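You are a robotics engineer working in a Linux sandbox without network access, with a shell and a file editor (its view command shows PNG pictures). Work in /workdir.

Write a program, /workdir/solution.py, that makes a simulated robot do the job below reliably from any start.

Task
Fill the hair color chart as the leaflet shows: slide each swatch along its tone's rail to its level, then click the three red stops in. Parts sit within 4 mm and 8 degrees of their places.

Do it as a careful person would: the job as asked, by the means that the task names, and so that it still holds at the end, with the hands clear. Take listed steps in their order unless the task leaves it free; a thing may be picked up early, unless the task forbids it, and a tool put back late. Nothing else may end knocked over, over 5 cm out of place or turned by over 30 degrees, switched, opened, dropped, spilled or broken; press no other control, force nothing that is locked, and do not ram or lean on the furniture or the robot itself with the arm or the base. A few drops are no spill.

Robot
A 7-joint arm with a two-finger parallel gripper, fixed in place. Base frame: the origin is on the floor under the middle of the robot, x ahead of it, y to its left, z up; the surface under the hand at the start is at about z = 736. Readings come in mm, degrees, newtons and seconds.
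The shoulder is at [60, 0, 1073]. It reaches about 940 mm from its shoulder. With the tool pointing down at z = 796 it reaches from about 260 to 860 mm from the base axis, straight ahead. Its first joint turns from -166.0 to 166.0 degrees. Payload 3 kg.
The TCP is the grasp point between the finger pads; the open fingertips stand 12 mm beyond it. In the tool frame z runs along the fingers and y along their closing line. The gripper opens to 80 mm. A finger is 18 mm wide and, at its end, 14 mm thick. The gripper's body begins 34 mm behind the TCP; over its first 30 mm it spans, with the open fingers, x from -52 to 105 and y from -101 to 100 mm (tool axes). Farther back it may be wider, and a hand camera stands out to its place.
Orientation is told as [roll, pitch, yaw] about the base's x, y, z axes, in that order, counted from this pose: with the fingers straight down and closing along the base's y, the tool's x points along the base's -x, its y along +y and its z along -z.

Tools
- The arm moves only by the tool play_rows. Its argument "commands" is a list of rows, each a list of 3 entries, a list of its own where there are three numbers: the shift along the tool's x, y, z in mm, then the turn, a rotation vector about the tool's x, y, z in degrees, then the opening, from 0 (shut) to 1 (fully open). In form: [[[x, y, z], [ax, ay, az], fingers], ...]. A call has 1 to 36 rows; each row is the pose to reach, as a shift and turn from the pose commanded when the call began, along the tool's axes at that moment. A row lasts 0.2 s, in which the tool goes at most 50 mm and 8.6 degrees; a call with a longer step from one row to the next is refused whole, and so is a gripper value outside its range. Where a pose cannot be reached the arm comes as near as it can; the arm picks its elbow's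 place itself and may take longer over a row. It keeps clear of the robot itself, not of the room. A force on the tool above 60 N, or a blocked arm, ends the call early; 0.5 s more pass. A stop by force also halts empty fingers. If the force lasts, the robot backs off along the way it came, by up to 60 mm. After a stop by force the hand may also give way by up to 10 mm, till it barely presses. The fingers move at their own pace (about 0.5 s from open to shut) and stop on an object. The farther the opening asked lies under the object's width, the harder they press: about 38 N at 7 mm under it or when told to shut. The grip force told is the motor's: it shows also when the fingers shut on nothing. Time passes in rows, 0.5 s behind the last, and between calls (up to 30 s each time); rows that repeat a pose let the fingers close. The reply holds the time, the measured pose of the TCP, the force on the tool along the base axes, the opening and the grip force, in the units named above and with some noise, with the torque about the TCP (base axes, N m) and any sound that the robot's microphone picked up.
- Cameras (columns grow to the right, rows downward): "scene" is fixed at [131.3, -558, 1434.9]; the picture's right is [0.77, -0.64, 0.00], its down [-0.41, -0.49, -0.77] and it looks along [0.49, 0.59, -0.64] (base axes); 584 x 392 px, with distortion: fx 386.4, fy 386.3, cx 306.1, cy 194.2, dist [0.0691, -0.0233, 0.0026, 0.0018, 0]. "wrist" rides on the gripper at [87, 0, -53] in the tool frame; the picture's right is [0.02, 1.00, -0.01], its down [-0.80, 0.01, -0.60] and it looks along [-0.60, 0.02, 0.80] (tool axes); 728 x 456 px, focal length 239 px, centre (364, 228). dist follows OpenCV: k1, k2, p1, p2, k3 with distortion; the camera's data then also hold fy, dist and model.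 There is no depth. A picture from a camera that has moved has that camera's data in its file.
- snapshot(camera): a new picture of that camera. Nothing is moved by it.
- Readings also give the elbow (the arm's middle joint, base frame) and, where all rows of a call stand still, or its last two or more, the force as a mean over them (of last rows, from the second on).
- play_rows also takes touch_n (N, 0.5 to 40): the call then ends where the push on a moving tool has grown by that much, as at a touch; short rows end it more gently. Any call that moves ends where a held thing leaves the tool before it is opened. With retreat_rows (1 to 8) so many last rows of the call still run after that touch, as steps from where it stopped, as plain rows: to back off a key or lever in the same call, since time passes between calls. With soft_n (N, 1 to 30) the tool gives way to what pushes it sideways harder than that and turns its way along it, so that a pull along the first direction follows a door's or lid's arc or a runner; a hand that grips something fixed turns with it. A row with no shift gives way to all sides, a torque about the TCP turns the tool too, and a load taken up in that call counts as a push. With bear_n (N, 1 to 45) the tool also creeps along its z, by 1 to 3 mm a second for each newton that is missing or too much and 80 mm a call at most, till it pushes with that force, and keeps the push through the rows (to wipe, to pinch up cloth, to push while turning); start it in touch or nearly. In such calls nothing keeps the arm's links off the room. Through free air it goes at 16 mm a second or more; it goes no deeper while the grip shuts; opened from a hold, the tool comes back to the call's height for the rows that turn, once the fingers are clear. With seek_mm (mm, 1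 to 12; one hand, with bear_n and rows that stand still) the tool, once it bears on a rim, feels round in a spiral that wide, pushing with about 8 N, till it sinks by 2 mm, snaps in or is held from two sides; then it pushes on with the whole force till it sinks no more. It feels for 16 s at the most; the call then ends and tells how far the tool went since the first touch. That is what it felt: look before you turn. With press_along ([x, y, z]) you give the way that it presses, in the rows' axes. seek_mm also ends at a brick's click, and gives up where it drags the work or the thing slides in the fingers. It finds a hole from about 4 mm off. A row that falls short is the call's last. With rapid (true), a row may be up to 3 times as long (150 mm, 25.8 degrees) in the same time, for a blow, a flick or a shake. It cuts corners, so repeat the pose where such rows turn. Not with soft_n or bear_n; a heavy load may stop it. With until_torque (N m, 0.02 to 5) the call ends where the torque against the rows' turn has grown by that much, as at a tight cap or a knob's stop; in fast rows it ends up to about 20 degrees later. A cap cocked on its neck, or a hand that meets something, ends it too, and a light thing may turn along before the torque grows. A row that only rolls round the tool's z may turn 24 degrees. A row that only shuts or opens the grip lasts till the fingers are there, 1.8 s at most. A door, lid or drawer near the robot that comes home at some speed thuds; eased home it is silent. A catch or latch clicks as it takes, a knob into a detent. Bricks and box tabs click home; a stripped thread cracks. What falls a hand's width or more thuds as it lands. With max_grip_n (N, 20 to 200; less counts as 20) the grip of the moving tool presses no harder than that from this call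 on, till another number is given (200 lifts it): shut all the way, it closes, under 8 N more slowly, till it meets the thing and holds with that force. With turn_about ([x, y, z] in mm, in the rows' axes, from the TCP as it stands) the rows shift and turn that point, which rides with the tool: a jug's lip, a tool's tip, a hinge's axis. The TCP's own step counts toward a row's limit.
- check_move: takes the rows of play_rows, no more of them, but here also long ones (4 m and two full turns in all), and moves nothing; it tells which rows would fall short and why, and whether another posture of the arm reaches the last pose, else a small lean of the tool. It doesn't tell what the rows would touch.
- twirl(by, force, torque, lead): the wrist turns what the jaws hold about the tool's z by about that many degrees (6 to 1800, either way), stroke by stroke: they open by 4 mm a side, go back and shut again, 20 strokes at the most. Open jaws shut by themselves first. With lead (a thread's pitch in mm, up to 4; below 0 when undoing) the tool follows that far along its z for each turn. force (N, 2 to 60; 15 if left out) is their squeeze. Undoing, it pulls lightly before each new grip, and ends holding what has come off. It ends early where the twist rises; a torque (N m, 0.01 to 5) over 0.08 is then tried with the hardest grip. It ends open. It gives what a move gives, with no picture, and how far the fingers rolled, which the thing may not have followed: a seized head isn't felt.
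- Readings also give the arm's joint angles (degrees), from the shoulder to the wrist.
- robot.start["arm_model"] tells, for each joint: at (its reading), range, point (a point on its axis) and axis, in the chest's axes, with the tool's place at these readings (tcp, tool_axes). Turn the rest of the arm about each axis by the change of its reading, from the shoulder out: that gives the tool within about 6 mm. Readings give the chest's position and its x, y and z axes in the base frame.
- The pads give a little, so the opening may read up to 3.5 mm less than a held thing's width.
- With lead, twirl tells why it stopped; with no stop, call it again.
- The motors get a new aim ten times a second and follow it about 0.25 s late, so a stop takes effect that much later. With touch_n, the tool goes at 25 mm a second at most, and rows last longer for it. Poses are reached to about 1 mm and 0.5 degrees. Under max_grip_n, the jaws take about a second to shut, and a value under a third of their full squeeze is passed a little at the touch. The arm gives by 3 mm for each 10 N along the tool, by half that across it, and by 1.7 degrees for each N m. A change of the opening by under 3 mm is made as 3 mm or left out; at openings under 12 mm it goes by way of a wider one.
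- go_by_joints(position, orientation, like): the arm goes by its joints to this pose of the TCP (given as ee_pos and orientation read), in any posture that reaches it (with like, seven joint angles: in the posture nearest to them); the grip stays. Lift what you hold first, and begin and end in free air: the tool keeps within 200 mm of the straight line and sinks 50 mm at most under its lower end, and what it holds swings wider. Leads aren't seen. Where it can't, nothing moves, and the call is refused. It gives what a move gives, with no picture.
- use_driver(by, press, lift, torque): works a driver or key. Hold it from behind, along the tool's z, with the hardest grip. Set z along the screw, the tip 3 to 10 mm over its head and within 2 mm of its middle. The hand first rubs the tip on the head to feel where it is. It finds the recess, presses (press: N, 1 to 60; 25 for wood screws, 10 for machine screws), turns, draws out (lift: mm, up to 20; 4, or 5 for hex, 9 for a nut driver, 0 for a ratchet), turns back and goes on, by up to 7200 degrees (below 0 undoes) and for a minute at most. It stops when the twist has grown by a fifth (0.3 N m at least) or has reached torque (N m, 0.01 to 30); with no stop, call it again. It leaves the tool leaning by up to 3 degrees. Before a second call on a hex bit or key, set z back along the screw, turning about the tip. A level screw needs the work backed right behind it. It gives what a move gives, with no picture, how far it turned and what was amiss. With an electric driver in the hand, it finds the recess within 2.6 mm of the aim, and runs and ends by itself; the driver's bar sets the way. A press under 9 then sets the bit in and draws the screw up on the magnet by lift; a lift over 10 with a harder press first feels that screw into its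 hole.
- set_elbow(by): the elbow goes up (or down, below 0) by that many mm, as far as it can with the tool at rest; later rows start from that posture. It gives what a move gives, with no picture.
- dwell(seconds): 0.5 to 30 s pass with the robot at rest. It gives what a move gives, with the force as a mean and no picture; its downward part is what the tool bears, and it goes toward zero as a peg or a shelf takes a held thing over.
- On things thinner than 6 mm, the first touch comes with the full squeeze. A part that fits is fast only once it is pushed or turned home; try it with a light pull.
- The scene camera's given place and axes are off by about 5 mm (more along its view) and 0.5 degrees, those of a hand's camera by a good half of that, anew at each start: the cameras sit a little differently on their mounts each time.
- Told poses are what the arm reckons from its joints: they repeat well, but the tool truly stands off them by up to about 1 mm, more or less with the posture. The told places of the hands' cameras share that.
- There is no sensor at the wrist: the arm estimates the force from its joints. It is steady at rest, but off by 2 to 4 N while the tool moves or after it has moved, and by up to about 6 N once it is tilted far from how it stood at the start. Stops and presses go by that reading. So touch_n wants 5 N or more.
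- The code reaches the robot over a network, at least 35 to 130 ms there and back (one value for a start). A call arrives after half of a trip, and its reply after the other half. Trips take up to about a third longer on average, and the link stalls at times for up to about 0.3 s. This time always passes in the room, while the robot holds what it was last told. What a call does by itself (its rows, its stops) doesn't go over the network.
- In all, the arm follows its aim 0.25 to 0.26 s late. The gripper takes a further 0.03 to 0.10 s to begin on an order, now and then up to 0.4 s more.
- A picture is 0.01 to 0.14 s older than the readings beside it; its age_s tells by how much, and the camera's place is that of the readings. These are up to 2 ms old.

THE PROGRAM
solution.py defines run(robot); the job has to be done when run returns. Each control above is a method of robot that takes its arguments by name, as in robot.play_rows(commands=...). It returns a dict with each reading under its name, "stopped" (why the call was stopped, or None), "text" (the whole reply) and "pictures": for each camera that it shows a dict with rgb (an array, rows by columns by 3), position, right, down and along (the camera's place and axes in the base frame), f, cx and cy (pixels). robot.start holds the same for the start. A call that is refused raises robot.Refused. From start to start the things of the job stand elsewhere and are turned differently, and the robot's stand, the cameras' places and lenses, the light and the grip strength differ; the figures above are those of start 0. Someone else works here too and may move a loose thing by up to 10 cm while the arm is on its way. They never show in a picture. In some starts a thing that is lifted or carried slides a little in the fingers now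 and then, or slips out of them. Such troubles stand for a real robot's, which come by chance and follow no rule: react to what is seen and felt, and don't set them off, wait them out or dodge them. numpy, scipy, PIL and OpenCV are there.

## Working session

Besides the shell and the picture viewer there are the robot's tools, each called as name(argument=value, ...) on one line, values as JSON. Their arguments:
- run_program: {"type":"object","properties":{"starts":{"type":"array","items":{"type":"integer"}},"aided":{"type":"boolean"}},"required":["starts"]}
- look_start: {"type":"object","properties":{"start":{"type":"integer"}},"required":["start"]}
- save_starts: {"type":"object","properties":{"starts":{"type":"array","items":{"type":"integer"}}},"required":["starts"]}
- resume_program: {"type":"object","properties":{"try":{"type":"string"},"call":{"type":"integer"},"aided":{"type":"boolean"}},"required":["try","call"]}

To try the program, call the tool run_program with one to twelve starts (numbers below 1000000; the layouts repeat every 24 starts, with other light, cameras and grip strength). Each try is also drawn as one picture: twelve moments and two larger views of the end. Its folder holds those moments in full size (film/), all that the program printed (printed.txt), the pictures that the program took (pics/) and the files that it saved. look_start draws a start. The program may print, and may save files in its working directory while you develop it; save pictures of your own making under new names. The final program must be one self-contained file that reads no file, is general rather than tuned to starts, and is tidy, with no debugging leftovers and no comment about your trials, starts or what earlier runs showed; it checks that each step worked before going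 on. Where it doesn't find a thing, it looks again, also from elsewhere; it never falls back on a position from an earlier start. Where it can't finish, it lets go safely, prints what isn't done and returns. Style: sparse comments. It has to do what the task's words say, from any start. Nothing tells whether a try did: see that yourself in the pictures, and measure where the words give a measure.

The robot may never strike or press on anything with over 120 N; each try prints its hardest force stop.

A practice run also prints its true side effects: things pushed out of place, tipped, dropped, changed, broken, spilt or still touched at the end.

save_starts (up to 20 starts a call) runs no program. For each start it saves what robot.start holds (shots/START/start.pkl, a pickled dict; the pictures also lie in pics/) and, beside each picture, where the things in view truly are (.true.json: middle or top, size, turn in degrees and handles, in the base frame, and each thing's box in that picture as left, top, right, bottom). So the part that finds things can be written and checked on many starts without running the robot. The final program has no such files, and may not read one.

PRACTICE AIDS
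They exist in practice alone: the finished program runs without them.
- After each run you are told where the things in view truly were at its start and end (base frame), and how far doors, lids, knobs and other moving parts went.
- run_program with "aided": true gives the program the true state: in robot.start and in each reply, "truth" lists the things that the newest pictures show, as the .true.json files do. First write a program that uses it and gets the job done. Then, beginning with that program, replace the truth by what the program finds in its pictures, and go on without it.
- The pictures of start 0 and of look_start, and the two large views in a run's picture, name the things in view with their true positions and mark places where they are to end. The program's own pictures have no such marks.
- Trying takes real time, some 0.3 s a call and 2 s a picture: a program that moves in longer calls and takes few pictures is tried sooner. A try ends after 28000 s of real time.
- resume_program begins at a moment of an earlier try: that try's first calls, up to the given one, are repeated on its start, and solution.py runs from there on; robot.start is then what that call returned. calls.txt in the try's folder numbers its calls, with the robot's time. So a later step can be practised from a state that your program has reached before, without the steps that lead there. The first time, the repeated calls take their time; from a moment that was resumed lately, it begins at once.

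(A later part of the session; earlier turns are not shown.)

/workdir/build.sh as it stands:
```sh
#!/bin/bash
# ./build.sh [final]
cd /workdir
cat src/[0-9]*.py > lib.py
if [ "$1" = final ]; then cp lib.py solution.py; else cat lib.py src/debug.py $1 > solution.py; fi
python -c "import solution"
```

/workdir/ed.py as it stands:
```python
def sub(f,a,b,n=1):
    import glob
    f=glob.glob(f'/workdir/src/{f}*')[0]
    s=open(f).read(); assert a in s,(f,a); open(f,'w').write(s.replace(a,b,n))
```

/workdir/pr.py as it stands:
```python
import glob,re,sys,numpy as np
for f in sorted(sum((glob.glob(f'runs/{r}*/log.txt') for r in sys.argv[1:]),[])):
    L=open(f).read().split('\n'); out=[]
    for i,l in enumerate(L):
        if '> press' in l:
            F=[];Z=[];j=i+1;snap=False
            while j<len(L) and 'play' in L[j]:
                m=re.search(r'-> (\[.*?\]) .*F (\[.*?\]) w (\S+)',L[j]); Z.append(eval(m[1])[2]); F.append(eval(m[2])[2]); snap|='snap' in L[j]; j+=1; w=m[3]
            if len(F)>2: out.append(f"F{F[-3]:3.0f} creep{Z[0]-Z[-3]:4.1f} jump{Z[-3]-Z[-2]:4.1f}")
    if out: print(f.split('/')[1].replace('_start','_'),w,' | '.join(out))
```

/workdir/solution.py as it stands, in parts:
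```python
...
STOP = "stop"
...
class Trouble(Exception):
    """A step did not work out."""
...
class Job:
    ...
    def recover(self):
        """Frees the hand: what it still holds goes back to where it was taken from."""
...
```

run_program(starts=[323,324,325,326,327,328,329,330,331,332,333,334])

```text
start 323: the program ran to its end; ended at 793 s after 528 calls; force stops 0; side effects: none; picture: runs/026_start323/film.png
truly, at the start (base frame, mm): color chart board middle [581.0, 155.0, 744.0], turned -177.0 degrees; hair swatch middle [376.0, 356.0, 745.0], turned -173.0 degrees; hair swatch middle [578.0, -31.0, 745.0], turned -108.0 degrees; hair swatch middle [436.0, 16.0, 745.0], turned 148.0 degrees; hair swatch middle [782.0, 417.0, 745.0], turned -161.0 degrees; hair swatch middle [637.0, -273.0, 745.0], turned 130.0 degrees; hair swatch middle [656.0, 373.0, 745.0], turned -88.0 degrees; hair swatch middle [508.0, 384.0, 745.0], turned 58.0 degrees; hair swatch middle [716.0, -168.0, 745.0], turned -179.0 degrees; hair swatch middle [488.0, -216.0, 745.0], turned 12.0 degrees; hair swatch middle [664.0, 549.0, 745.0], turned -69.0 degrees; hair swatch middle [586.0, -153.0, 745.0], turned 177.0 degrees; hair swatch middle [796.0, 301.0, 745.0], turned -68.0 degrees; rail stop middle [689.0, -93.0, 745.0], turned 145.0 degrees; rail stop middle [461.0, 530.0, 745.0], turned -48.0 degrees; rail stop middle [691.0, -18.0, 745.0], turned 103.0 degrees
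truly, at the end (base frame, mm): color chart board middle [581.0, 155.0, 744.0], turned -177.0 degrees; hair swatch middle [634.0, 98.0, 757.0], turned -177.0 degrees; hair swatch middle [630.0, 167.0, 757.0], turned -177.0 degrees; hair swatch middle [626.0, 236.0, 757.0], turned -177.0 degrees; hair swatch middle [604.0, 96.0, 757.0], turned -177.0 degrees; hair swatch middle [600.0, 165.0, 757.0], turned -177.0 degrees; hair swatch middle [595.0, 234.0, 757.0], turned -177.0 degrees; hair swatch middle [574.0, 94.0, 757.0], turned -177.0 degrees; hair swatch middle [569.0, 163.0, 757.0], turned -177.0 degrees; hair swatch middle [565.0, 233.0, 757.0], turned -177.0 degrees; hair swatch middle [543.0, 93.0, 757.0], turned -177.0 degrees; hair swatch middle [539.0, 162.0, 757.0], turned -177.0 degrees; hair swatch middle [535.0, 230.0, 757.0], turned -177.0 degrees; rail stop middle [509.0, 139.0, 757.0], turned -177.0 degrees; rail stop middle [504.0, 208.0, 757.0], turned 3.0 degrees; rail stop middle [513.0, 70.0, 757.0], turned -177.0 degrees
The chart is filled and its three stops are in.
calls 528 real 916 troubles ['408 the arm was stopped on its way'] {'advance': 19, 'move_aside': 3, 'survey': 1, 'look_around': 1, 'follow_board': 2}

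start 324: the program ran to its end; ended at 669 s after 472 calls; force stops 0; side effects: none; picture: runs/026_start324/film.png
truly, at the start (base frame, mm): color chart board middle [560.0, 128.0, 757.0], turned -94.0 degrees; hair swatch middle [367.0, 326.0, 758.0], turned -67.0 degrees; hair swatch middle [657.0, -89.0, 758.0], turned -72.0 degrees; hair swatch middle [750.0, -250.0, 758.0], turned -75.0 degrees; hair swatch middle [555.0, -48.0, 758.0], turned -119.0 degrees; hair swatch middle [703.0, 404.0, 758.0], turned 85.0 degrees; hair swatch middle [420.0, -114.0, 758.0], turned -112.0 degrees; hair swatch middle [630.0, 514.0, 758.0], turned -10.0 degrees; hair swatch middle [432.0, 454.0, 758.0], turned -96.0 degrees; hair swatch middle [567.0, 597.0, 758.0], turned 57.0 degrees; hair swatch middle [651.0, -185.0, 758.0], turned -12.0 degrees; hair swatch middle [512.0, -209.0, 758.0], turned -121.0 degrees; hair swatch middle [621.0, 354.0, 758.0], turned -126.0 degrees; rail stop middle [442.0, -40.0, 758.0], turned 51.0 degrees; rail stop middle [569.0, 414.0, 758.0], turned 4.0 degrees; rail stop middle [576.0, -137.0, 758.0], turned -119.0 degrees
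truly, at the end (base frame, mm): color chart board middle [560.0, 128.0, 757.0], turned -94.0 degrees; hair swatch middle [622.0, 173.0, 769.0], turned -94.0 degrees; hair swatch middle [555.0, 177.0, 769.0], turned -94.0 degrees; hair swatch middle [488.0, 182.0, 769.0], turned -94.0 degrees; hair swatch middle [621.0, 143.0, 769.0], turned -94.0 degrees; hair swatch middle [553.0, 148.0, 769.0], turned -94.0 degrees; hair swatch middle [485.0, 152.0, 769.0], turned -94.0 degrees; hair swatch middle [618.0, 113.0, 769.0], turned -94.0 degrees; hair swatch middle [550.0, 118.0, 769.0], turned -94.0 degrees; hair swatch middle [483.0, 122.0, 769.0], turned -94.0 degrees; hair swatch middle [616.0, 84.0, 769.0], turned -95.0 degrees; hair swatch middle [549.0, 88.0, 769.0], turned -94.0 degrees; hair swatch middle [481.0, 93.0, 769.0], turned -94.0 degrees; rail stop middle [634.0, 52.0, 769.0], turned 86.0 degrees; rail stop middle [499.0, 61.0, 769.0], turned -94.0 degrees; rail stop middle [567.0, 56.0, 769.0], turned 86.0 degrees
The chart is filled and its three stops are in.
calls 472 real 782 troubles [] {'advance': 15, 'survey': 1, 'look_around': 1, 'follow_board': 3, 'untwist': 1}

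start 325: the program ran to its end; ended at 693 s after 472 calls; force stops 0; side effects: none; picture: runs/026_start325/film.png
truly, at the start (base frame, mm): color chart board middle [659.0, -66.0, 748.0], turned -102.0 degrees; hair swatch middle [556.0, 385.0, 749.0], turned 166.0 degrees; hair swatch middle [673.0, -325.0, 749.0], turned 150.0 degrees; hair swatch middle [395.0, 258.0, 749.0], turned -124.0 degrees; hair swatch middle [449.0, -122.0, 749.0], turned -148.0 degrees; hair swatch middle [669.0, -245.0, 749.0], turned -89.0 degrees; hair swatch middle [710.0, 437.0, 749.0], turned 169.0 degrees; hair swatch middle [607.0, 194.0, 749.0], turned 72.0 degrees; hair swatch middle [492.0, -335.0, 749.0], turned -158.0 degrees; hair swatch middle [630.0, -445.0, 749.0], turned 27.0 degrees; hair swatch middle [443.0, -48.0, 749.0], turned -96.0 degrees; hair swatch middle [350.0, -159.0, 749.0], turned 125.0 degrees; hair swatch middle [820.0, 320.0, 749.0], turned 16.0 degrees; rail stop middle [605.0, -260.0, 749.0], turned -11.0 degrees; rail stop middle [812.0, 177.0, 749.0], turned 114.0 degrees; rail stop middle [796.0, -381.0, 749.0], turned -29.0 degrees
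truly, at the end (base frame, mm): color chart board middle [659.0, -65.0, 748.0], turned -102.0 degrees; hair swatch middle [731.0, -28.0, 761.0], turned -102.0 degrees; hair swatch middle [661.0, -13.0, 761.0], turned -102.0 degrees; hair swatch middle [590.0, 1.0, 761.0], turned -102.0 degrees; hair swatch middle [724.0, -59.0, 761.0], turned -102.0 degrees; hair swatch middle [653.0, -44.0, 761.0], turned -102.0 degrees; hair swatch middle [583.0, -29.0, 761.0], turned -102.0 degrees; hair swatch middle [718.0, -90.0, 761.0], turned -102.0 degrees; hair swatch middle [647.0, -75.0, 761.0], turned -102.0 degrees; hair swatch middle [577.0, -60.0, 761.0], turned -102.0 degrees; hair swatch middle [711.0, -121.0, 761.0], turned -102.0 degrees; hair swatch middle [640.0, -106.0, 761.0], turned -102.0 degrees; hair swatch middle [571.0, -91.0, 761.0], turned -102.0 degrees; rail stop middle [725.0, -157.0, 761.0], turned -102.0 degrees; rail stop middle [584.0, -128.0, 761.0], turned -102.0 degrees; rail stop middle [655.0, -143.0, 761.0], turned 78.0 degrees
The chart is filled and its three stops are in.
calls 472 real 798 troubles [] {'advance': 17, 'move_aside': 2, 'survey': 1, 'follow_board': 4}

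start 326: the program ran to its end; ended at 718 s after 482 calls; force stops 0; side effects: none; picture: runs/026_start326/film.png
truly, at the start (base frame, mm): color chart board middle [440.0, 504.0, 745.0], turned -44.0 degrees; hair swatch middle [620.0, 311.0, 746.0], turned -133.0 degrees; hair swatch middle [79.0, 555.0, 746.0], turned 144.0 degrees; hair swatch middle [676.0, 427.0, 746.0], turned -59.0 degrees; hair swatch middle [512.0, 355.0, 746.0], turned 164.0 degrees; hair swatch middle [299.0, 251.0, 746.0], turned -30.0 degrees; hair swatch middle [700.0, 173.0, 746.0], turned -90.0 degrees; hair swatch middle [484.0, 191.0, 746.0], turned 130.0 degrees; hair swatch middle [118.0, 640.0, 746.0], turned -147.0 degrees; hair swatch middle [253.0, 397.0, 746.0], turned -112.0 degrees; hair swatch middle [274.0, 616.0, 746.0], turned 135.0 degrees; hair swatch middle [346.0, 329.0, 746.0], turned 22.0 degrees; hair swatch middle [185.0, 693.0, 746.0], turned -43.0 degrees; rail stop middle [600.0, 86.0, 746.0], turned -46.0 degrees; rail stop middle [353.0, 717.0, 746.0], turned 16.0 degrees; rail stop middle [571.0, 409.0, 746.0], turned 166.0 degrees
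truly, at the end (base frame, mm): color chart board middle [439.0, 505.0, 745.0], turned -44.0 degrees; hair swatch middle [446.0, 581.0, 757.0], turned -44.0 degrees; hair swatch middle [398.0, 532.0, 757.0], turned -44.0 degrees; hair swatch middle [351.0, 484.0, 757.0], turned -44.0 degrees; hair swatch middle [467.0, 560.0, 757.0], turned -44.0 degrees; hair swatch middle [419.0, 511.0, 757.0], turned -44.0 degrees; hair swatch middle [372.0, 463.0, 757.0], turned -44.0 degrees; hair swatch middle [488.0, 539.0, 757.0], turned -44.0 degrees; hair swatch middle [441.0, 491.0, 757.0], turned -44.0 degrees; hair swatch middle [394.0, 442.0, 757.0], turned -44.0 degrees; hair swatch middle [509.0, 518.0, 757.0], turned -45.0 degrees; hair swatch middle [462.0, 470.0, 757.0], turned -44.0 degrees; hair swatch middle [415.0, 421.0, 757.0], turned -44.0 degrees; rail stop middle [451.0, 414.0, 757.0], turned -44.0 degrees; rail stop middle [498.0, 463.0, 757.0], turned -44.0 degrees; rail stop middle [545.0, 512.0, 757.0], turned 135.0 degrees
The chart is filled and its three stops are in.
calls 482 real 812 troubles [] {'advance': 16, 'move_aside': 1, 'survey': 1, 'look_around': 1, 'follow_board': 6}

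start 327: the program ran to its end; ended at 1127 s after 695 calls; force stops 0; side effects: none; picture: runs/026_start327/film.png
truly, at the start (base frame, mm): color chart board middle [644.0, 196.0, 752.0], turned -82.0 degrees; hair swatch middle [727.0, 437.0, 753.0], turned 9.0 degrees; hair swatch middle [607.0, 358.0, 753.0], turned 74.0 degrees; hair swatch middle [522.0, -170.0, 753.0], turned 27.0 degrees; hair swatch middle [618.0, 560.0, 753.0], turned 147.0 degrees; hair swatch middle [345.0, 524.0, 753.0], turned 64.0 degrees; hair swatch middle [382.0, 418.0, 753.0], turned 10.0 degrees; hair swatch middle [762.0, -151.0, 753.0], turned 81.0 degrees; hair swatch middle [589.0, 17.0, 753.0], turned 8.0 degrees; hair swatch middle [558.0, 410.0, 753.0], turned -24.0 degrees; hair swatch middle [590.0, -71.0, 753.0], turned 92.0 degrees; hair swatch middle [631.0, -305.0, 753.0], turned -23.0 degrees; hair swatch middle [861.0, -113.0, 753.0], turned -5.0 degrees; rail stop middle [423.0, 81.0, 753.0], turned 77.0 degrees; rail stop middle [452.0, 550.0, 753.0], turned 161.0 degrees; rail stop middle [715.0, -39.0, 753.0], turned -7.0 degrees
truly, at the end (base frame, mm): color chart board middle [644.0, 196.0, 752.0], turned -82.0 degrees; hair swatch middle [697.0, 254.0, 764.0], turned -82.0 degrees; hair swatch middle [627.0, 244.0, 764.0], turned -82.0 degrees; hair swatch middle [560.0, 234.0, 764.0], turned -82.0 degrees; hair swatch middle [701.0, 224.0, 764.0], turned -82.0 degrees; hair swatch middle [632.0, 214.0, 764.0], turned -82.0 degrees; hair swatch middle [564.0, 204.0, 764.0], turned -82.0 degrees; hair swatch middle [705.0, 194.0, 764.0], turned -82.0 degrees; hair swatch middle [636.0, 184.0, 764.0], turned -82.0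 degrees; hair swatch middle [568.0, 174.0, 764.0], turned -82.0 degrees; hair swatch middle [708.0, 163.0, 764.0], turned -82.0 degrees; hair swatch middle [640.0, 154.0, 764.0], turned -82.0 degrees; hair swatch middle [572.0, 144.0, 764.0], turned -82.0 degrees; rail stop middle [734.0, 135.0, 764.0], turned 98.0 degrees; rail stop middle [597.0, 116.0, 764.0], turned 98.0 degrees; rail stop middle [665.0, 125.0, 764.0], turned 98.0 degrees
The chart is filled and its three stops are in.
calls 695 real 1208 troubles ['100 the arm was stopped on its way', '227 the arm was stopped on its way', "312 it doesn't go into the pocket", '327 the arm was stopped on its way', "386 it doesn't go into the pocket"] {'advance': 26, 'move_aside': 6, 'survey': 1, 'look_around': 4, 'find_fallen': 1, 'follow_board': 3, 'untwist': 1}

start 328: the program ran to its end; ended at 841 s after 573 calls; force stops 0; side effects: none; picture: runs/026_start328/film.png
truly, at the start (base frame, mm): color chart board middle [655.0, -14.0, 761.0], turned -98.0 degrees; hair swatch middle [454.0, -235.0, 762.0], turned -33.0 degrees; hair swatch middle [628.0, -303.0, 762.0], turned -98.0 degrees; hair swatch middle [597.0, -505.0, 762.0], turned 165.0 degrees; hair swatch middle [456.0, 441.0, 762.0], turned 100.0 degrees; hair swatch middle [454.0, 6.0, 762.0], turned 61.0 degrees; hair swatch middle [511.0, 186.0, 762.0], turned -155.0 degrees; hair swatch middle [748.0, 244.0, 762.0], turned -176.0 degrees; hair swatch middle [448.0, 140.0, 762.0], turned -101.0 degrees; hair swatch middle [534.0, -232.0, 762.0], turned 12.0 degrees; hair swatch middle [333.0, -333.0, 762.0], turned 112.0 degrees; hair swatch middle [641.0, 217.0, 762.0], turned 115.0 degrees; hair swatch middle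 [664.0, -212.0, 762.0], turned 1.0 degrees; rail stop middle [485.0, -352.0, 762.0], turned -101.0 degrees; rail stop middle [451.0, 266.0, 762.0], turned 49.0 degrees; rail stop middle [714.0, -264.0, 762.0], turned 112.0 degrees
truly, at the end (base frame, mm): color chart board middle [654.0, -14.0, 761.0], turned -98.0 degrees; hair swatch middle [725.0, 29.0, 775.0], turned -98.0 degrees; hair swatch middle [652.0, 39.0, 775.0], turned -98.0 degrees; hair swatch middle [579.0, 49.0, 775.0], turned -98.0 degrees; hair swatch middle [720.0, -2.0, 775.0], turned -98.0 degrees; hair swatch middle [647.0, 8.0, 775.0], turned -98.0 degrees; hair swatch middle [574.0, 18.0, 775.0], turned -98.0 degrees; hair swatch middle [716.0, -34.0, 775.0], turned -98.0 degrees; hair swatch middle [642.0, -24.0, 775.0], turned -98.0 degrees; hair swatch middle [570.0, -14.0, 775.0], turned -98.0 degrees; hair swatch middle [711.0, -66.0, 775.0], turned -98.0 degrees; hair swatch middle [638.0, -56.0, 775.0], turned -98.0 degrees; hair swatch middle [565.0, -46.0, 775.0], turned -98.0 degrees; rail stop middle [655.0, -92.0, 775.0], turned 82.0 degrees; rail stop middle [583.0, -82.0, 775.0], turned -98.0 degrees; rail stop middle [728.0, -102.0, 775.0], turned -98.0 degrees
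The chart is filled and its three stops are in.
calls 573 real 1039 troubles ['108 the arm was stopped on its way', "492 it doesn't go into the pocket", "535 it doesn't go into the pocket"] {'advance': 19, 'move_aside': 1, 'survey': 1, 'look_around': 1, 'follow_board': 8}

start 329: the program ran to its end; ended at 826 s after 529 calls; force stops 0; side effects: none; picture: runs/026_start329/film.png
truly, at the start (base frame, mm): color chart board middle [475.0, 529.0, 750.0], turned -59.0 degrees; hair swatch middle [410.0, 719.0, 750.0], turned -173.0 degrees; hair swatch middle [619.0, 387.0, 750.0], turned -45.0 degrees; hair swatch middle [490.0, 252.0, 750.0], turned -41.0 degrees; hair swatch middle [535.0, 147.0, 750.0], turned 170.0 degrees; hair swatch middle [271.0, 815.0, 750.0], turned 32.0 degrees; hair swatch middle [364.0, 285.0, 750.0], turned 113.0 degrees; hair swatch middle [793.0, 246.0, 750.0], turned -80.0 degrees; hair swatch middle [90.0, 719.0, 750.0], turned -110.0 degrees; hair swatch middle [742.0, 113.0, 750.0], turned -94.0 degrees; hair swatch middle [265.0, 651.0, 750.0], turned 17.0 degrees; hair swatch middle [744.0, 349.0, 750.0], turned 146.0 degrees; hair swatch middle [411.0, 814.0, 750.0], turned -146.0 degrees; rail stop middle [569.0, 254.0, 750.0], turned 131.0 degrees; rail stop middle [196.0, 586.0, 750.0], turned -18.0 degrees; rail stop middle [624.0, 312.0, 750.0], turned 169.0 degrees
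truly, at the end (base frame, mm): color chart board middle [474.0, 529.0, 750.0], turned -60.0 degrees; hair swatch middle [502.0, 603.0, 762.0], turned -60.0 degrees; hair swatch middle [441.0, 568.0, 762.0], turned -60.0 degrees; hair swatch middle [381.0, 532.0, 762.0], turned -60.0 degrees; hair swatch middle [517.0, 576.0, 762.0], turned -60.0 degrees; hair swatch middle [457.0, 541.0, 762.0], turned -60.0 degrees; hair swatch middle [396.0, 506.0, 762.0], turned -60.0 degrees; hair swatch middle [532.0, 550.0, 762.0], turned -60.0 degrees; hair swatch middle [473.0, 515.0, 762.0], turned -60.0 degrees; hair swatch middle [411.0, 479.0, 762.0], turned -60.0 degrees; hair swatch middle [548.0, 524.0, 762.0], turned -60.0 degrees; hair swatch middle [488.0, 488.0, 762.0], turned -60.0 degrees; hair swatch middle [428.0, 453.0, 762.0], turned -60.0 degrees; rail stop middle [522.0, 471.0, 762.0], turned -59.0 degrees; rail stop middle [461.0, 436.0, 762.0], turned -60.0 degrees; rail stop middle [582.0, 506.0, 762.0], turned 120.0 degrees
The chart is filled and its three stops are in.
calls 529 real 897 troubles ['136 the arm was stopped on its way', '311 the arm was stopped on its way'] {'advance': 21, 'move_aside': 4, 'survey': 1, 'look_around': 2, 'follow_board': 2}

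start 330: the program ran to its end; ended at 693 s after 464 calls; force stops 0; side effects: none; picture: runs/026_start330/film.png
truly, at the start (base frame, mm): color chart board middle [633.0, -33.0, 744.0], turned 3.0 degrees; hair swatch middle [357.0, -282.0, 745.0], turned -68.0 degrees; hair swatch middle [679.0, 250.0, 745.0], turned 128.0 degrees; hair swatch middle [658.0, -271.0, 745.0], turned -111.0 degrees; hair swatch middle [473.0, -242.0, 745.0], turned -4.0 degrees; hair swatch middle [630.0, 173.0, 745.0], turned 95.0 degrees; hair swatch middle [599.0, -355.0, 745.0], turned 5.0 degrees; hair swatch middle [753.0, -334.0, 745.0], turned -11.0 degrees; hair swatch middle [400.0, 403.0, 745.0], turned -83.0 degrees; hair swatch middle [442.0, 30.0, 745.0], turned -38.0 degrees; hair swatch middle [484.0, 274.0, 745.0], turned -86.0 degrees; hair swatch middle [671.0, 427.0, 745.0], turned 97.0 degrees; hair swatch middle [368.0, -143.0, 745.0], turned 177.0 degrees; rail stop middle [719.0, -228.0, 745.0], turned -163.0 degrees; rail stop middle [538.0, 241.0, 745.0], turned 34.0 degrees; rail stop middle [453.0, -130.0, 745.0], turned -86.0 degrees
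truly, at the end (base frame, mm): color chart board middle [632.0, -33.0, 744.0], turned 3.0 degrees; hair swatch middle [579.0, 25.0, 756.0], turned 3.0 degrees; hair swatch middle [582.0, -46.0, 756.0], turned 3.0 degrees; hair swatch middle [586.0, -116.0, 756.0], turned 3.0 degrees; hair swatch middle [609.0, 27.0, 756.0], turned 3.0 degrees; hair swatch middle [613.0, -44.0, 756.0], turned 3.0 degrees; hair swatch middle [617.0, -114.0, 756.0], turned 3.0 degrees; hair swatch middle [640.0, 28.0, 756.0], turned 3.0 degrees; hair swatch middle [644.0, -42.0, 756.0], turned 3.0 degrees; hair swatch middle [647.0, -112.0, 756.0], turned 3.0 degrees; hair swatch middle [671.0, 30.0, 756.0], turned 2.0 degrees; hair swatch middle [674.0, -40.0, 756.0], turned 2.0 degrees; hair swatch middle [678.0, -110.0, 756.0], turned 2.0 degrees; rail stop middle [702.0, 52.0, 756.0], turned 3.0 degrees; rail stop middle [706.0, -18.0, 756.0], turned 3.0 degrees; rail stop middle [709.0, -88.0, 756.0], turned -177.0 degrees
The chart is filled and its three stops are in.
calls 464 real 782 troubles [] {'advance': 16, 'move_aside': 1, 'survey': 1, 'follow_board': 5, 'untwist': 1}

start 331: the program ran to its end; ended at 736 s after 487 calls; force stops 0; side effects: none; picture: runs/026_start331/film.png
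truly, at the start (base frame, mm): color chart board middle [661.0, 38.0, 753.0], turned -82.0 degrees; hair swatch middle [407.0, -79.0, 754.0], turned -6.0 degrees; hair swatch middle [471.0, 116.0, 754.0], turned 140.0 degrees; hair swatch middle [461.0, 237.0, 754.0], turned 153.0 degrees; hair swatch middle [752.0, -226.0, 754.0], turned 156.0 degrees; hair swatch middle [782.0, 261.0, 754.0], turned 3.0 degrees; hair swatch middle [532.0, -450.0, 754.0], turned -16.0 degrees; hair swatch middle [634.0, -162.0, 754.0], turned 95.0 degrees; hair swatch middle [654.0, -328.0, 754.0], turned 169.0 degrees; hair swatch middle [568.0, 276.0, 754.0], turned -135.0 degrees; hair swatch middle [847.0, 347.0, 754.0], turned -65.0 degrees; hair swatch middle [660.0, 239.0, 754.0], turned 62.0 degrees; hair swatch middle [409.0, -366.0, 754.0], turned 26.0 degrees; rail stop middle [499.0, -305.0, 754.0], turned 23.0 degrees; rail stop middle [570.0, 425.0, 754.0], turned 35.0 degrees; rail stop middle [535.0, -135.0, 754.0], turned -64.0 degrees
truly, at the end (base frame, mm): color chart board middle [661.0, 38.0, 753.0], turned -82.0 degrees; hair swatch middle [717.0, 98.0, 766.0], turned -83.0 degrees; hair swatch middle [644.0, 88.0, 766.0], turned -82.0 degrees; hair swatch middle [573.0, 79.0, 766.0], turned -82.0 degrees; hair swatch middle [720.0, 67.0, 766.0], turned -83.0 degrees; hair swatch middle [649.0, 57.0, 766.0], turned -82.0 degrees; hair swatch middle [577.0, 47.0, 766.0], turned -82.0 degrees; hair swatch middle [725.0, 35.0, 766.0], turned -83.0 degrees; hair swatch middle [653.0, 25.0, 766.0], turned -82.0 degrees; hair swatch middle [581.0, 16.0, 766.0], turned -82.0 degrees; hair swatch middle [729.0, 4.0, 766.0], turned -82.0 degrees; hair swatch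 middle [657.0, -6.0, 766.0], turned -83.0 degrees; hair swatch middle [585.0, -16.0, 766.0], turned -82.0 degrees; rail stop middle [683.0, -36.0, 766.0], turned 98.0 degrees; rail stop middle [611.0, -46.0, 766.0], turned -82.0 degrees; rail stop middle [755.0, -26.0, 766.0], turned 97.0 degrees
The chart is filled and its three stops are in.
calls 487 real 847 troubles [] {'advance': 17, 'move_aside': 2, 'survey': 1, 'look_around': 1, 'follow_board': 4}

start 332: the program ran to its end; ended at 845 s after 542 calls; force stops 0; side effects: none; picture: runs/026_start332/film.png
truly, at the start (base frame, mm): color chart board middle [646.0, 83.0, 747.0], turned 97.0 degrees; hair swatch middle [515.0, -172.0, 748.0], turned -33.0 degrees; hair swatch middle [628.0, -180.0, 748.0], turned 25.0 degrees; hair swatch middle [532.0, 267.0, 748.0], turned -79.0 degrees; hair swatch middle [343.0, 320.0, 748.0], turned -139.0 degrees; hair swatch middle [451.0, -291.0, 748.0], turned -122.0 degrees; hair swatch middle [454.0, 415.0, 748.0], turned -68.0 degrees; hair swatch middle [629.0, 438.0, 748.0], turned -97.0 degrees; hair swatch middle [419.0, 85.0, 748.0], turned 153.0 degrees; hair swatch middle [762.0, 431.0, 748.0], turned 154.0 degrees; hair swatch middle [712.0, 336.0, 748.0], turned -60.0 degrees; hair swatch middle [479.0, -410.0, 748.0], turned -129.0 degrees; hair swatch middle [723.0, -143.0, 748.0], turned -25.0 degrees; rail stop middle [461.0, -98.0, 748.0], turned 36.0 degrees; rail stop middle [724.0, 250.0, 748.0], turned 137.0 degrees; rail stop middle [855.0, -261.0, 748.0], turned 91.0 degrees
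truly, at the end (base frame, mm): color chart board middle [646.0, 83.0, 747.0], turned 97.0 degrees; hair swatch middle [588.0, 23.0, 760.0], turned 97.0 degrees; hair swatch middle [662.0, 32.0, 760.0], turned 97.0 degrees; hair swatch middle [735.0, 41.0, 760.0], turned 97.0 degrees; hair swatch middle [584.0, 55.0, 760.0], turned 97.0 degrees; hair swatch middle [658.0, 64.0, 760.0], turned 97.0 degrees; hair swatch middle [732.0, 73.0, 760.0], turned 97.0 degrees; hair swatch middle [579.0, 88.0, 760.0], turned 97.0 degrees; hair swatch middle [654.0, 97.0, 760.0], turned 97.0 degrees; hair swatch middle [728.0, 106.0, 760.0], turned 97.0 degrees; hair swatch middle [576.0, 120.0, 760.0], turned 97.0 degrees; hair swatch middle [650.0, 129.0, 760.0], turned 96.0 degrees; hair swatch middle [724.0, 138.0, 760.0], turned 97.0 degrees; rail stop middle [624.0, 161.0, 760.0], turned -83.0 degrees; rail stop middle [549.0, 152.0, 760.0], turned 97.0 degrees; rail stop middle [698.0, 170.0, 760.0], turned 97.0 degrees
The chart is filled and its three stops are in.
calls 542 real 958 troubles [] {'advance': 18, 'move_aside': 2, 'survey': 1, 'look_around': 2, 'find_fallen': 1, 'follow_board': 4}

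start 333: the program ran to its end; ended at 842 s after 544 calls; force stops 0; side effects: none; picture: runs/026_start333/film.png
truly, at the start (base frame, mm): color chart board middle [679.0, 78.0, 759.0], turned -101.0 degrees; hair swatch middle [762.0, 454.0, 760.0], turned 55.0 degrees; hair swatch middle [546.0, 372.0, 760.0], turned -152.0 degrees; hair swatch middle [469.0, -209.0, 760.0], turned -6.0 degrees; hair swatch middle [669.0, -187.0, 760.0], turned -36.0 degrees; hair swatch middle [501.0, 175.0, 760.0], turned 27.0 degrees; hair swatch middle [740.0, -224.0, 760.0], turned -143.0 degrees; hair swatch middle [826.0, -91.0, 760.0], turned 87.0 degrees; hair swatch middle [454.0, 349.0, 760.0], turned -170.0 degrees; hair swatch middle [559.0, -148.0, 760.0], turned -133.0 degrees; hair swatch middle [446.0, -15.0, 760.0], turned 151.0 degrees; hair swatch middle [778.0, 333.0, 760.0], turned 55.0 degrees; hair swatch middle [844.0, -336.0, 760.0], turned -139.0 degrees; rail stop middle [624.0, -342.0, 760.0], turned 67.0 degrees; rail stop middle [682.0, 224.0, 760.0], turned -11.0 degrees; rail stop middle [550.0, -80.0, 760.0], turned 81.0 degrees
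truly, at the end (base frame, mm): color chart board middle [679.0, 78.0, 759.0], turned -101.0 degrees; hair swatch middle [753.0, 118.0, 772.0], turned -101.0 degrees; hair swatch middle [679.0, 132.0, 772.0], turned -101.0 degrees; hair swatch middle [607.0, 146.0, 772.0], turned -101.0 degrees; hair swatch middle [746.0, 86.0, 772.0], turned -101.0 degrees; hair swatch middle [674.0, 100.0, 772.0], turned -101.0 degrees; hair swatch middle [601.0, 114.0, 772.0], turned -101.0 degrees; hair swatch middle [739.0, 54.0, 772.0], turned -101.0 degrees; hair swatch middle [667.0, 68.0, 772.0], turned -101.0 degrees; hair swatch middle [595.0, 82.0, 772.0], turned -101.0 degrees; hair swatch middle [734.0, 22.0, 772.0], turned -101.0 degrees; hair swatch middle [661.0, 36.0, 772.0], turned -101.0 degrees; hair swatch middle [589.0, 50.0, 772.0], turned -101.0 degrees; rail stop middle [604.0, 13.0, 772.0], turned -101.0 degrees; rail stop middle [676.0, -1.0, 772.0], turned -101.0 degrees; rail stop middle [749.0, -15.0, 772.0], turned -101.0 degrees
The chart is filled and its three stops are in.
calls 544 real 945 troubles [] {'advance': 19, 'move_aside': 4, 'survey': 1, 'look_around': 1, 'follow_board': 4}

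start 334: the program ran to its end; ended at 842 s after 560 calls; force stops 0; side effects: none; picture: runs/026_start334/film.png
truly, at the start (base frame, mm): color chart board middle [458.0, 482.0, 754.0], turned -35.0 degrees; hair swatch middle [607.0, 236.0, 755.0], turned 4.0 degrees; hair swatch middle [328.0, 741.0, 755.0], turned -61.0 degrees; hair swatch middle [450.0, 180.0, 755.0], turned 91.0 degrees; hair swatch middle [144.0, 781.0, 755.0], turned 151.0 degrees; hair swatch middle [99.0, 452.0, 755.0], turned -93.0 degrees; hair swatch middle [261.0, 608.0, 755.0], turned -46.0 degrees; hair swatch middle [748.0, 398.0, 755.0], turned 107.0 degrees; hair swatch middle [44.0, 725.0, 755.0], turned 43.0 degrees; hair swatch middle [201.0, 397.0, 755.0], turned 111.0 degrees; hair swatch middle [729.0, 310.0, 755.0], turned -53.0 degrees; hair swatch middle [356.0, 320.0, 755.0], turned 167.0 degrees; hair swatch middle [874.0, 251.0, 755.0], turned 131.0 degrees; rail stop middle [516.0, 133.0, 755.0], turned 176.0 degrees; rail stop middle [287.0, 798.0, 755.0], turned 66.0 degrees; rail stop middle [563.0, 48.0, 755.0], turned 33.0 degrees
truly, at the end (base frame, mm): color chart board middle [458.0, 482.0, 754.0], turned -35.0 degrees; hair swatch middle [452.0, 565.0, 767.0], turned -35.0 degrees; hair swatch middle [409.0, 504.0, 767.0], turned -35.0 degrees; hair swatch middle [367.0, 444.0, 767.0], turned -35.0 degrees; hair swatch middle [478.0, 546.0, 767.0], turned -36.0 degrees; hair swatch middle [436.0, 486.0, 767.0], turned -35.0 degrees; hair swatch middle [393.0, 424.0, 767.0], turned -35.0 degrees; hair swatch middle [505.0, 528.0, 767.0], turned -36.0 degrees; hair swatch middle [462.0, 467.0, 767.0], turned -35.0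 degrees; hair swatch middle [420.0, 406.0, 767.0], turned -35.0 degrees; hair swatch middle [531.0, 509.0, 767.0], turned -36.0 degrees; hair swatch middle [489.0, 449.0, 767.0], turned -36.0 degrees; hair swatch middle [447.0, 388.0, 767.0], turned -36.0 degrees; rail stop middle [572.0, 508.0, 767.0], turned 145.0 degrees; rail stop middle [530.0, 447.0, 767.0], turned -35.0 degrees; rail stop middle [487.0, 386.0, 767.0], turned 145.0 degrees
The chart is filled and its three stops are in.
calls 560 real 955 troubles ['159 the arm was stopped on its way'] {'advance': 21, 'move_aside': 5, 'survey': 1, 'look_around': 1, 'follow_board': 4}
```

```bash
cd /workdir; python pr.py 026; for f in runs/026*/log.txt; do echo -n "$(grep -c ' w [0-9.]* snap' $f) "; done; echo; grep -h stopped runs/026*/log.txt runs/022*/log.txt | grep play | grep -v "changed by as much" | sed 's/, /,/g; s/  */ /g' | cut -c1-175; python - <<'E'
import glob,re
mx=[]
for f in sorted(glob.glob('runs/026*/log.txt')):
    L=open(f).read().split('\n'); pressing=False; m0=0;who=''
    for l in L:
        if '> press' in l: pressing=True
        elif ' > ' in l[:8] or ' < ' in l[:8]: pressing=False
        m=re.search(r'F (\[.*?\]) w',l)
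        if m and not pressing:
            F=sum(x*x for x in eval(m[1]))**.5
            if F>m0: m0,who=F,l[:4]
    mx.append(f"{f[14:17]}:{m0:.0f}@{who.strip()}")
print(mx)
E
```

```text
026_323 0.0 F 38 creep16.2 jump-0.2 | F 40 creep16.9 jump-0.2 | F 38 creep17.2 jump-0.2
026_324 0.0 F 40 creep16.9 jump-0.2 | F 42 creep16.1 jump-0.3 | F 34 creep17.2 jump-0.2
026_325 0.0 F 11 creep15.7 jump-0.1 | F 10 creep15.8 jump 0.0
026_326 0.0 F 22 creep16.4 jump 0.0 | F 17 creep17.0 jump-0.2 | F  8 creep16.4 jump-0.1
026_327 0.0 F 16 creep16.0 jump 0.2
026_328 0.0 F 15 creep15.1 jump 0.0 | F 31 creep15.9 jump 0.0 | F 28 creep16.0 jump-0.1
026_329 0.0 F 20 creep16.5 jump-0.1
026_330 0.0 F 10 creep17.0 jump 0.0
026_331 0.0 F 12 creep14.9 jump 0.0 | F  8 creep15.4 jump-0.1
026_332 0.0 F 24 creep15.5 jump-0.1 | F 41 creep16.1 jump-0.1 | F 34 creep15.9 jump-0.1
026_333 0.0 F 22 creep15.0 jump 0.0 | F 29 creep14.6 jump-0.1 | F 29 creep15.7 jump-0.1
026_334 0.0 F 10 creep14.8 jump 0.0
3 3 3 3 3 3 3 3 3 3 3 3 
 408 play 23 [-69.6 241.9 -24.3] -> [652.4,317.8,813.0] [-0.3,-0.1,105.2] F [0.8,0.8,0.0] w 0.0 stopped in row 8: the held thing left the tool; the commande t 626.8 q [25,41,4
 100 play 25 [ 209.7 -137.7 -24.3] -> [645.6,186.3,821.2] [0.1,0.3,-41.9] F [2.3,1.1,1.8] w 0.0 stopped in row 18: the held thing left the tool; the command t 160.8 q [60,44,-
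 227 play 26 [-326.4 -275.9 -24.3] -> [639.7,434.9,821.6] [0.0,-0.4,2.3] F [-0.5,0.7,2.3] w 0.0 stopped in row 8: the held thing left the tool; the commande t 390.9 q [13,55,3
 327 play 34 [-293.8 513.3 -24.3] -> [508.6,343.3,821.7] [-0.3,-0.1,164.7] F [1.0,0.9,-0.1] w 0.0 stopped in row 19: the held thing left the tool; the command t 552.9 q [-19,4
 108 play 27 [120.8 425.3 -25.1] -> [589.3,-438.1,832.3] [-0.3,-0.3,4.5] F [-0.9,0.5,-0.5] w 0.0 stopped in row 7: the held thing left the tool; the commande t 159.2 q [-3,53,
 136 play 24 [ 11. 383.1 -24.5] -> [575.7,451.2,818.1] [0.3,0.1,101.4] F [0.9,-1.0,0.1] w 0.0 stopped in row 20: the held thing left the tool; the command t 213.7 q [28,44,15,
 311 play 28 [ 84.7 -471. -24.5] -> [192.4,663.3,817.8] [0.4,-0.2,80.2] F [0.0,-0.6,-1.4] w 0.0 stopped in row 7: the held thing left the tool; the commande t 485.3 q [62,43,1
 159 play 30 [507.5 12.4 -25.2] -> [334.2,645.2,825.0] [0.4,-0.2,66.2] F [-0.7,-0.8,0.7] w 0.0 stopped in row 14: the held thing left the tool; the command t 242.2 q [86,47,-2
 468 play 27 [167.5 -32.5 -29.5] -> [734.9,14.8,819.3] [-0.1,0.1,26.6] F [2.9,1.2,-0.3] w 0.0 stopped in row 18: the held thing left the tool; the command t 694.7 q [-6,41,8,9
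 180 play 31 [-218.2 482.3 -24.3] -> [535.4,283.0,820.6] [-0.1,0.0,154.3] F [-1.5,0.0,0.1] w 0.0 stopped in row 19: the held thing left the tool; the command t 275.1 q [21,25,
 225 play 2 [ 0. 0. -30.] -> [597.9,-334.9,788.6] [0.1,0.1,5.4] F [0.4,-0.5,0.3] w 0.0 stopped in row 2: the held thing left the tool; the commande t 356.1 q [-7,43,-26,106,28
 370 play 34 [-534. 269.3 -25.3] -> [556.1,-150.8,817.5] [0.0,0.2,-12.2] F [-0.6,-1.4,-0.2] w 0.0 stopped in row 17: the held thing left the tool; the command t 588.7 q [34,33
['323:5@91', '324:7@81', '325:4@203', '326:4@79', '327:4@162', '328:6@161', '329:5@120', '330:6@121', '331:5@65', '332:5@170', '333:7@109', '334:6@139']
```

```bash
cd /workdir && python - <<'E'
from ed import sub
sub('30','''raise Trouble("the arm was stopped on its way")''','''raise Trouble("the arm " + self.reading["stopped"].split(";")[0])''')
sub('70','''                reason = str(trouble)
                self.recover()
''','''                reason = str(trouble)
                print(f"Trying {name_of(kind, tone)} again: {reason}.")
                self.recover()
''')
sub('70','''        names = [f"the stop of rail {tone}" if kind == STOP else f"swatch {kind}" for kind, tone in job.to_do]
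''','''        names = [name_of(*item) for item in job.to_do]
''')
sub('70','''class Job:
''','''def name_of(kind, tone):
    return f"the stop of rail {tone}" if kind == STOP else f"swatch {kind}"


class Job:
''')
E
./build.sh final && wc -l solution.py && grep -n -i -E "debug|truth|open\(|pickle|trial|print\(" solution.py; awk 'length>120' solution.py | wc -l; grep -n -B4 -A4 "^def name_of" solution.py; tail -16 solution.py; md5sum solution.py
```

```text
1635 solution.py
1596:                print(f"Trying {name_of(kind, tone)} again: {reason}.")
1631:        print(f"Not fitted: {', '.join(names)}. Gave up at {names[0]}: {trouble}.")
1633:        print("The chart is filled and its three stops are in.")
0
1294-                return abs(blur(seen, 1.2) - blur(seen, 4))[shown].max() < 0.15
1295-        return False
1296-
1297-
1298:def name_of(kind, tone):
1299-    return f"the stop of rail {tone}" if kind == STOP else f"swatch {kind}"
1300-
1301-
1302-class Job:
        raised = arm.aim.at_height(max(arm.aim.p[2], TABLE_GUESS + 120))
        azimuth = arm.azimuth(raised.p)
        arm.fly([raised, Frame(arm.polar(420, azimuth, TABLE_GUESS + 240), raised.R)])


def run(robot):
    job = Job(robot)
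    try:
        job.work()
    except (Trouble, robot.Refused) as trouble:
        names = [name_of(*item) for item in job.to_do]
        print(f"Not fitted: {', '.join(names)}. Gave up at {names[0]}: {trouble}.")
    else:
        print("The chart is filled and its three stops are in.")
    with suppress(Trouble, robot.Refused):
        job.withdraw()
28ba82c14097809fbe908d512b8e30ac  solution.py
```

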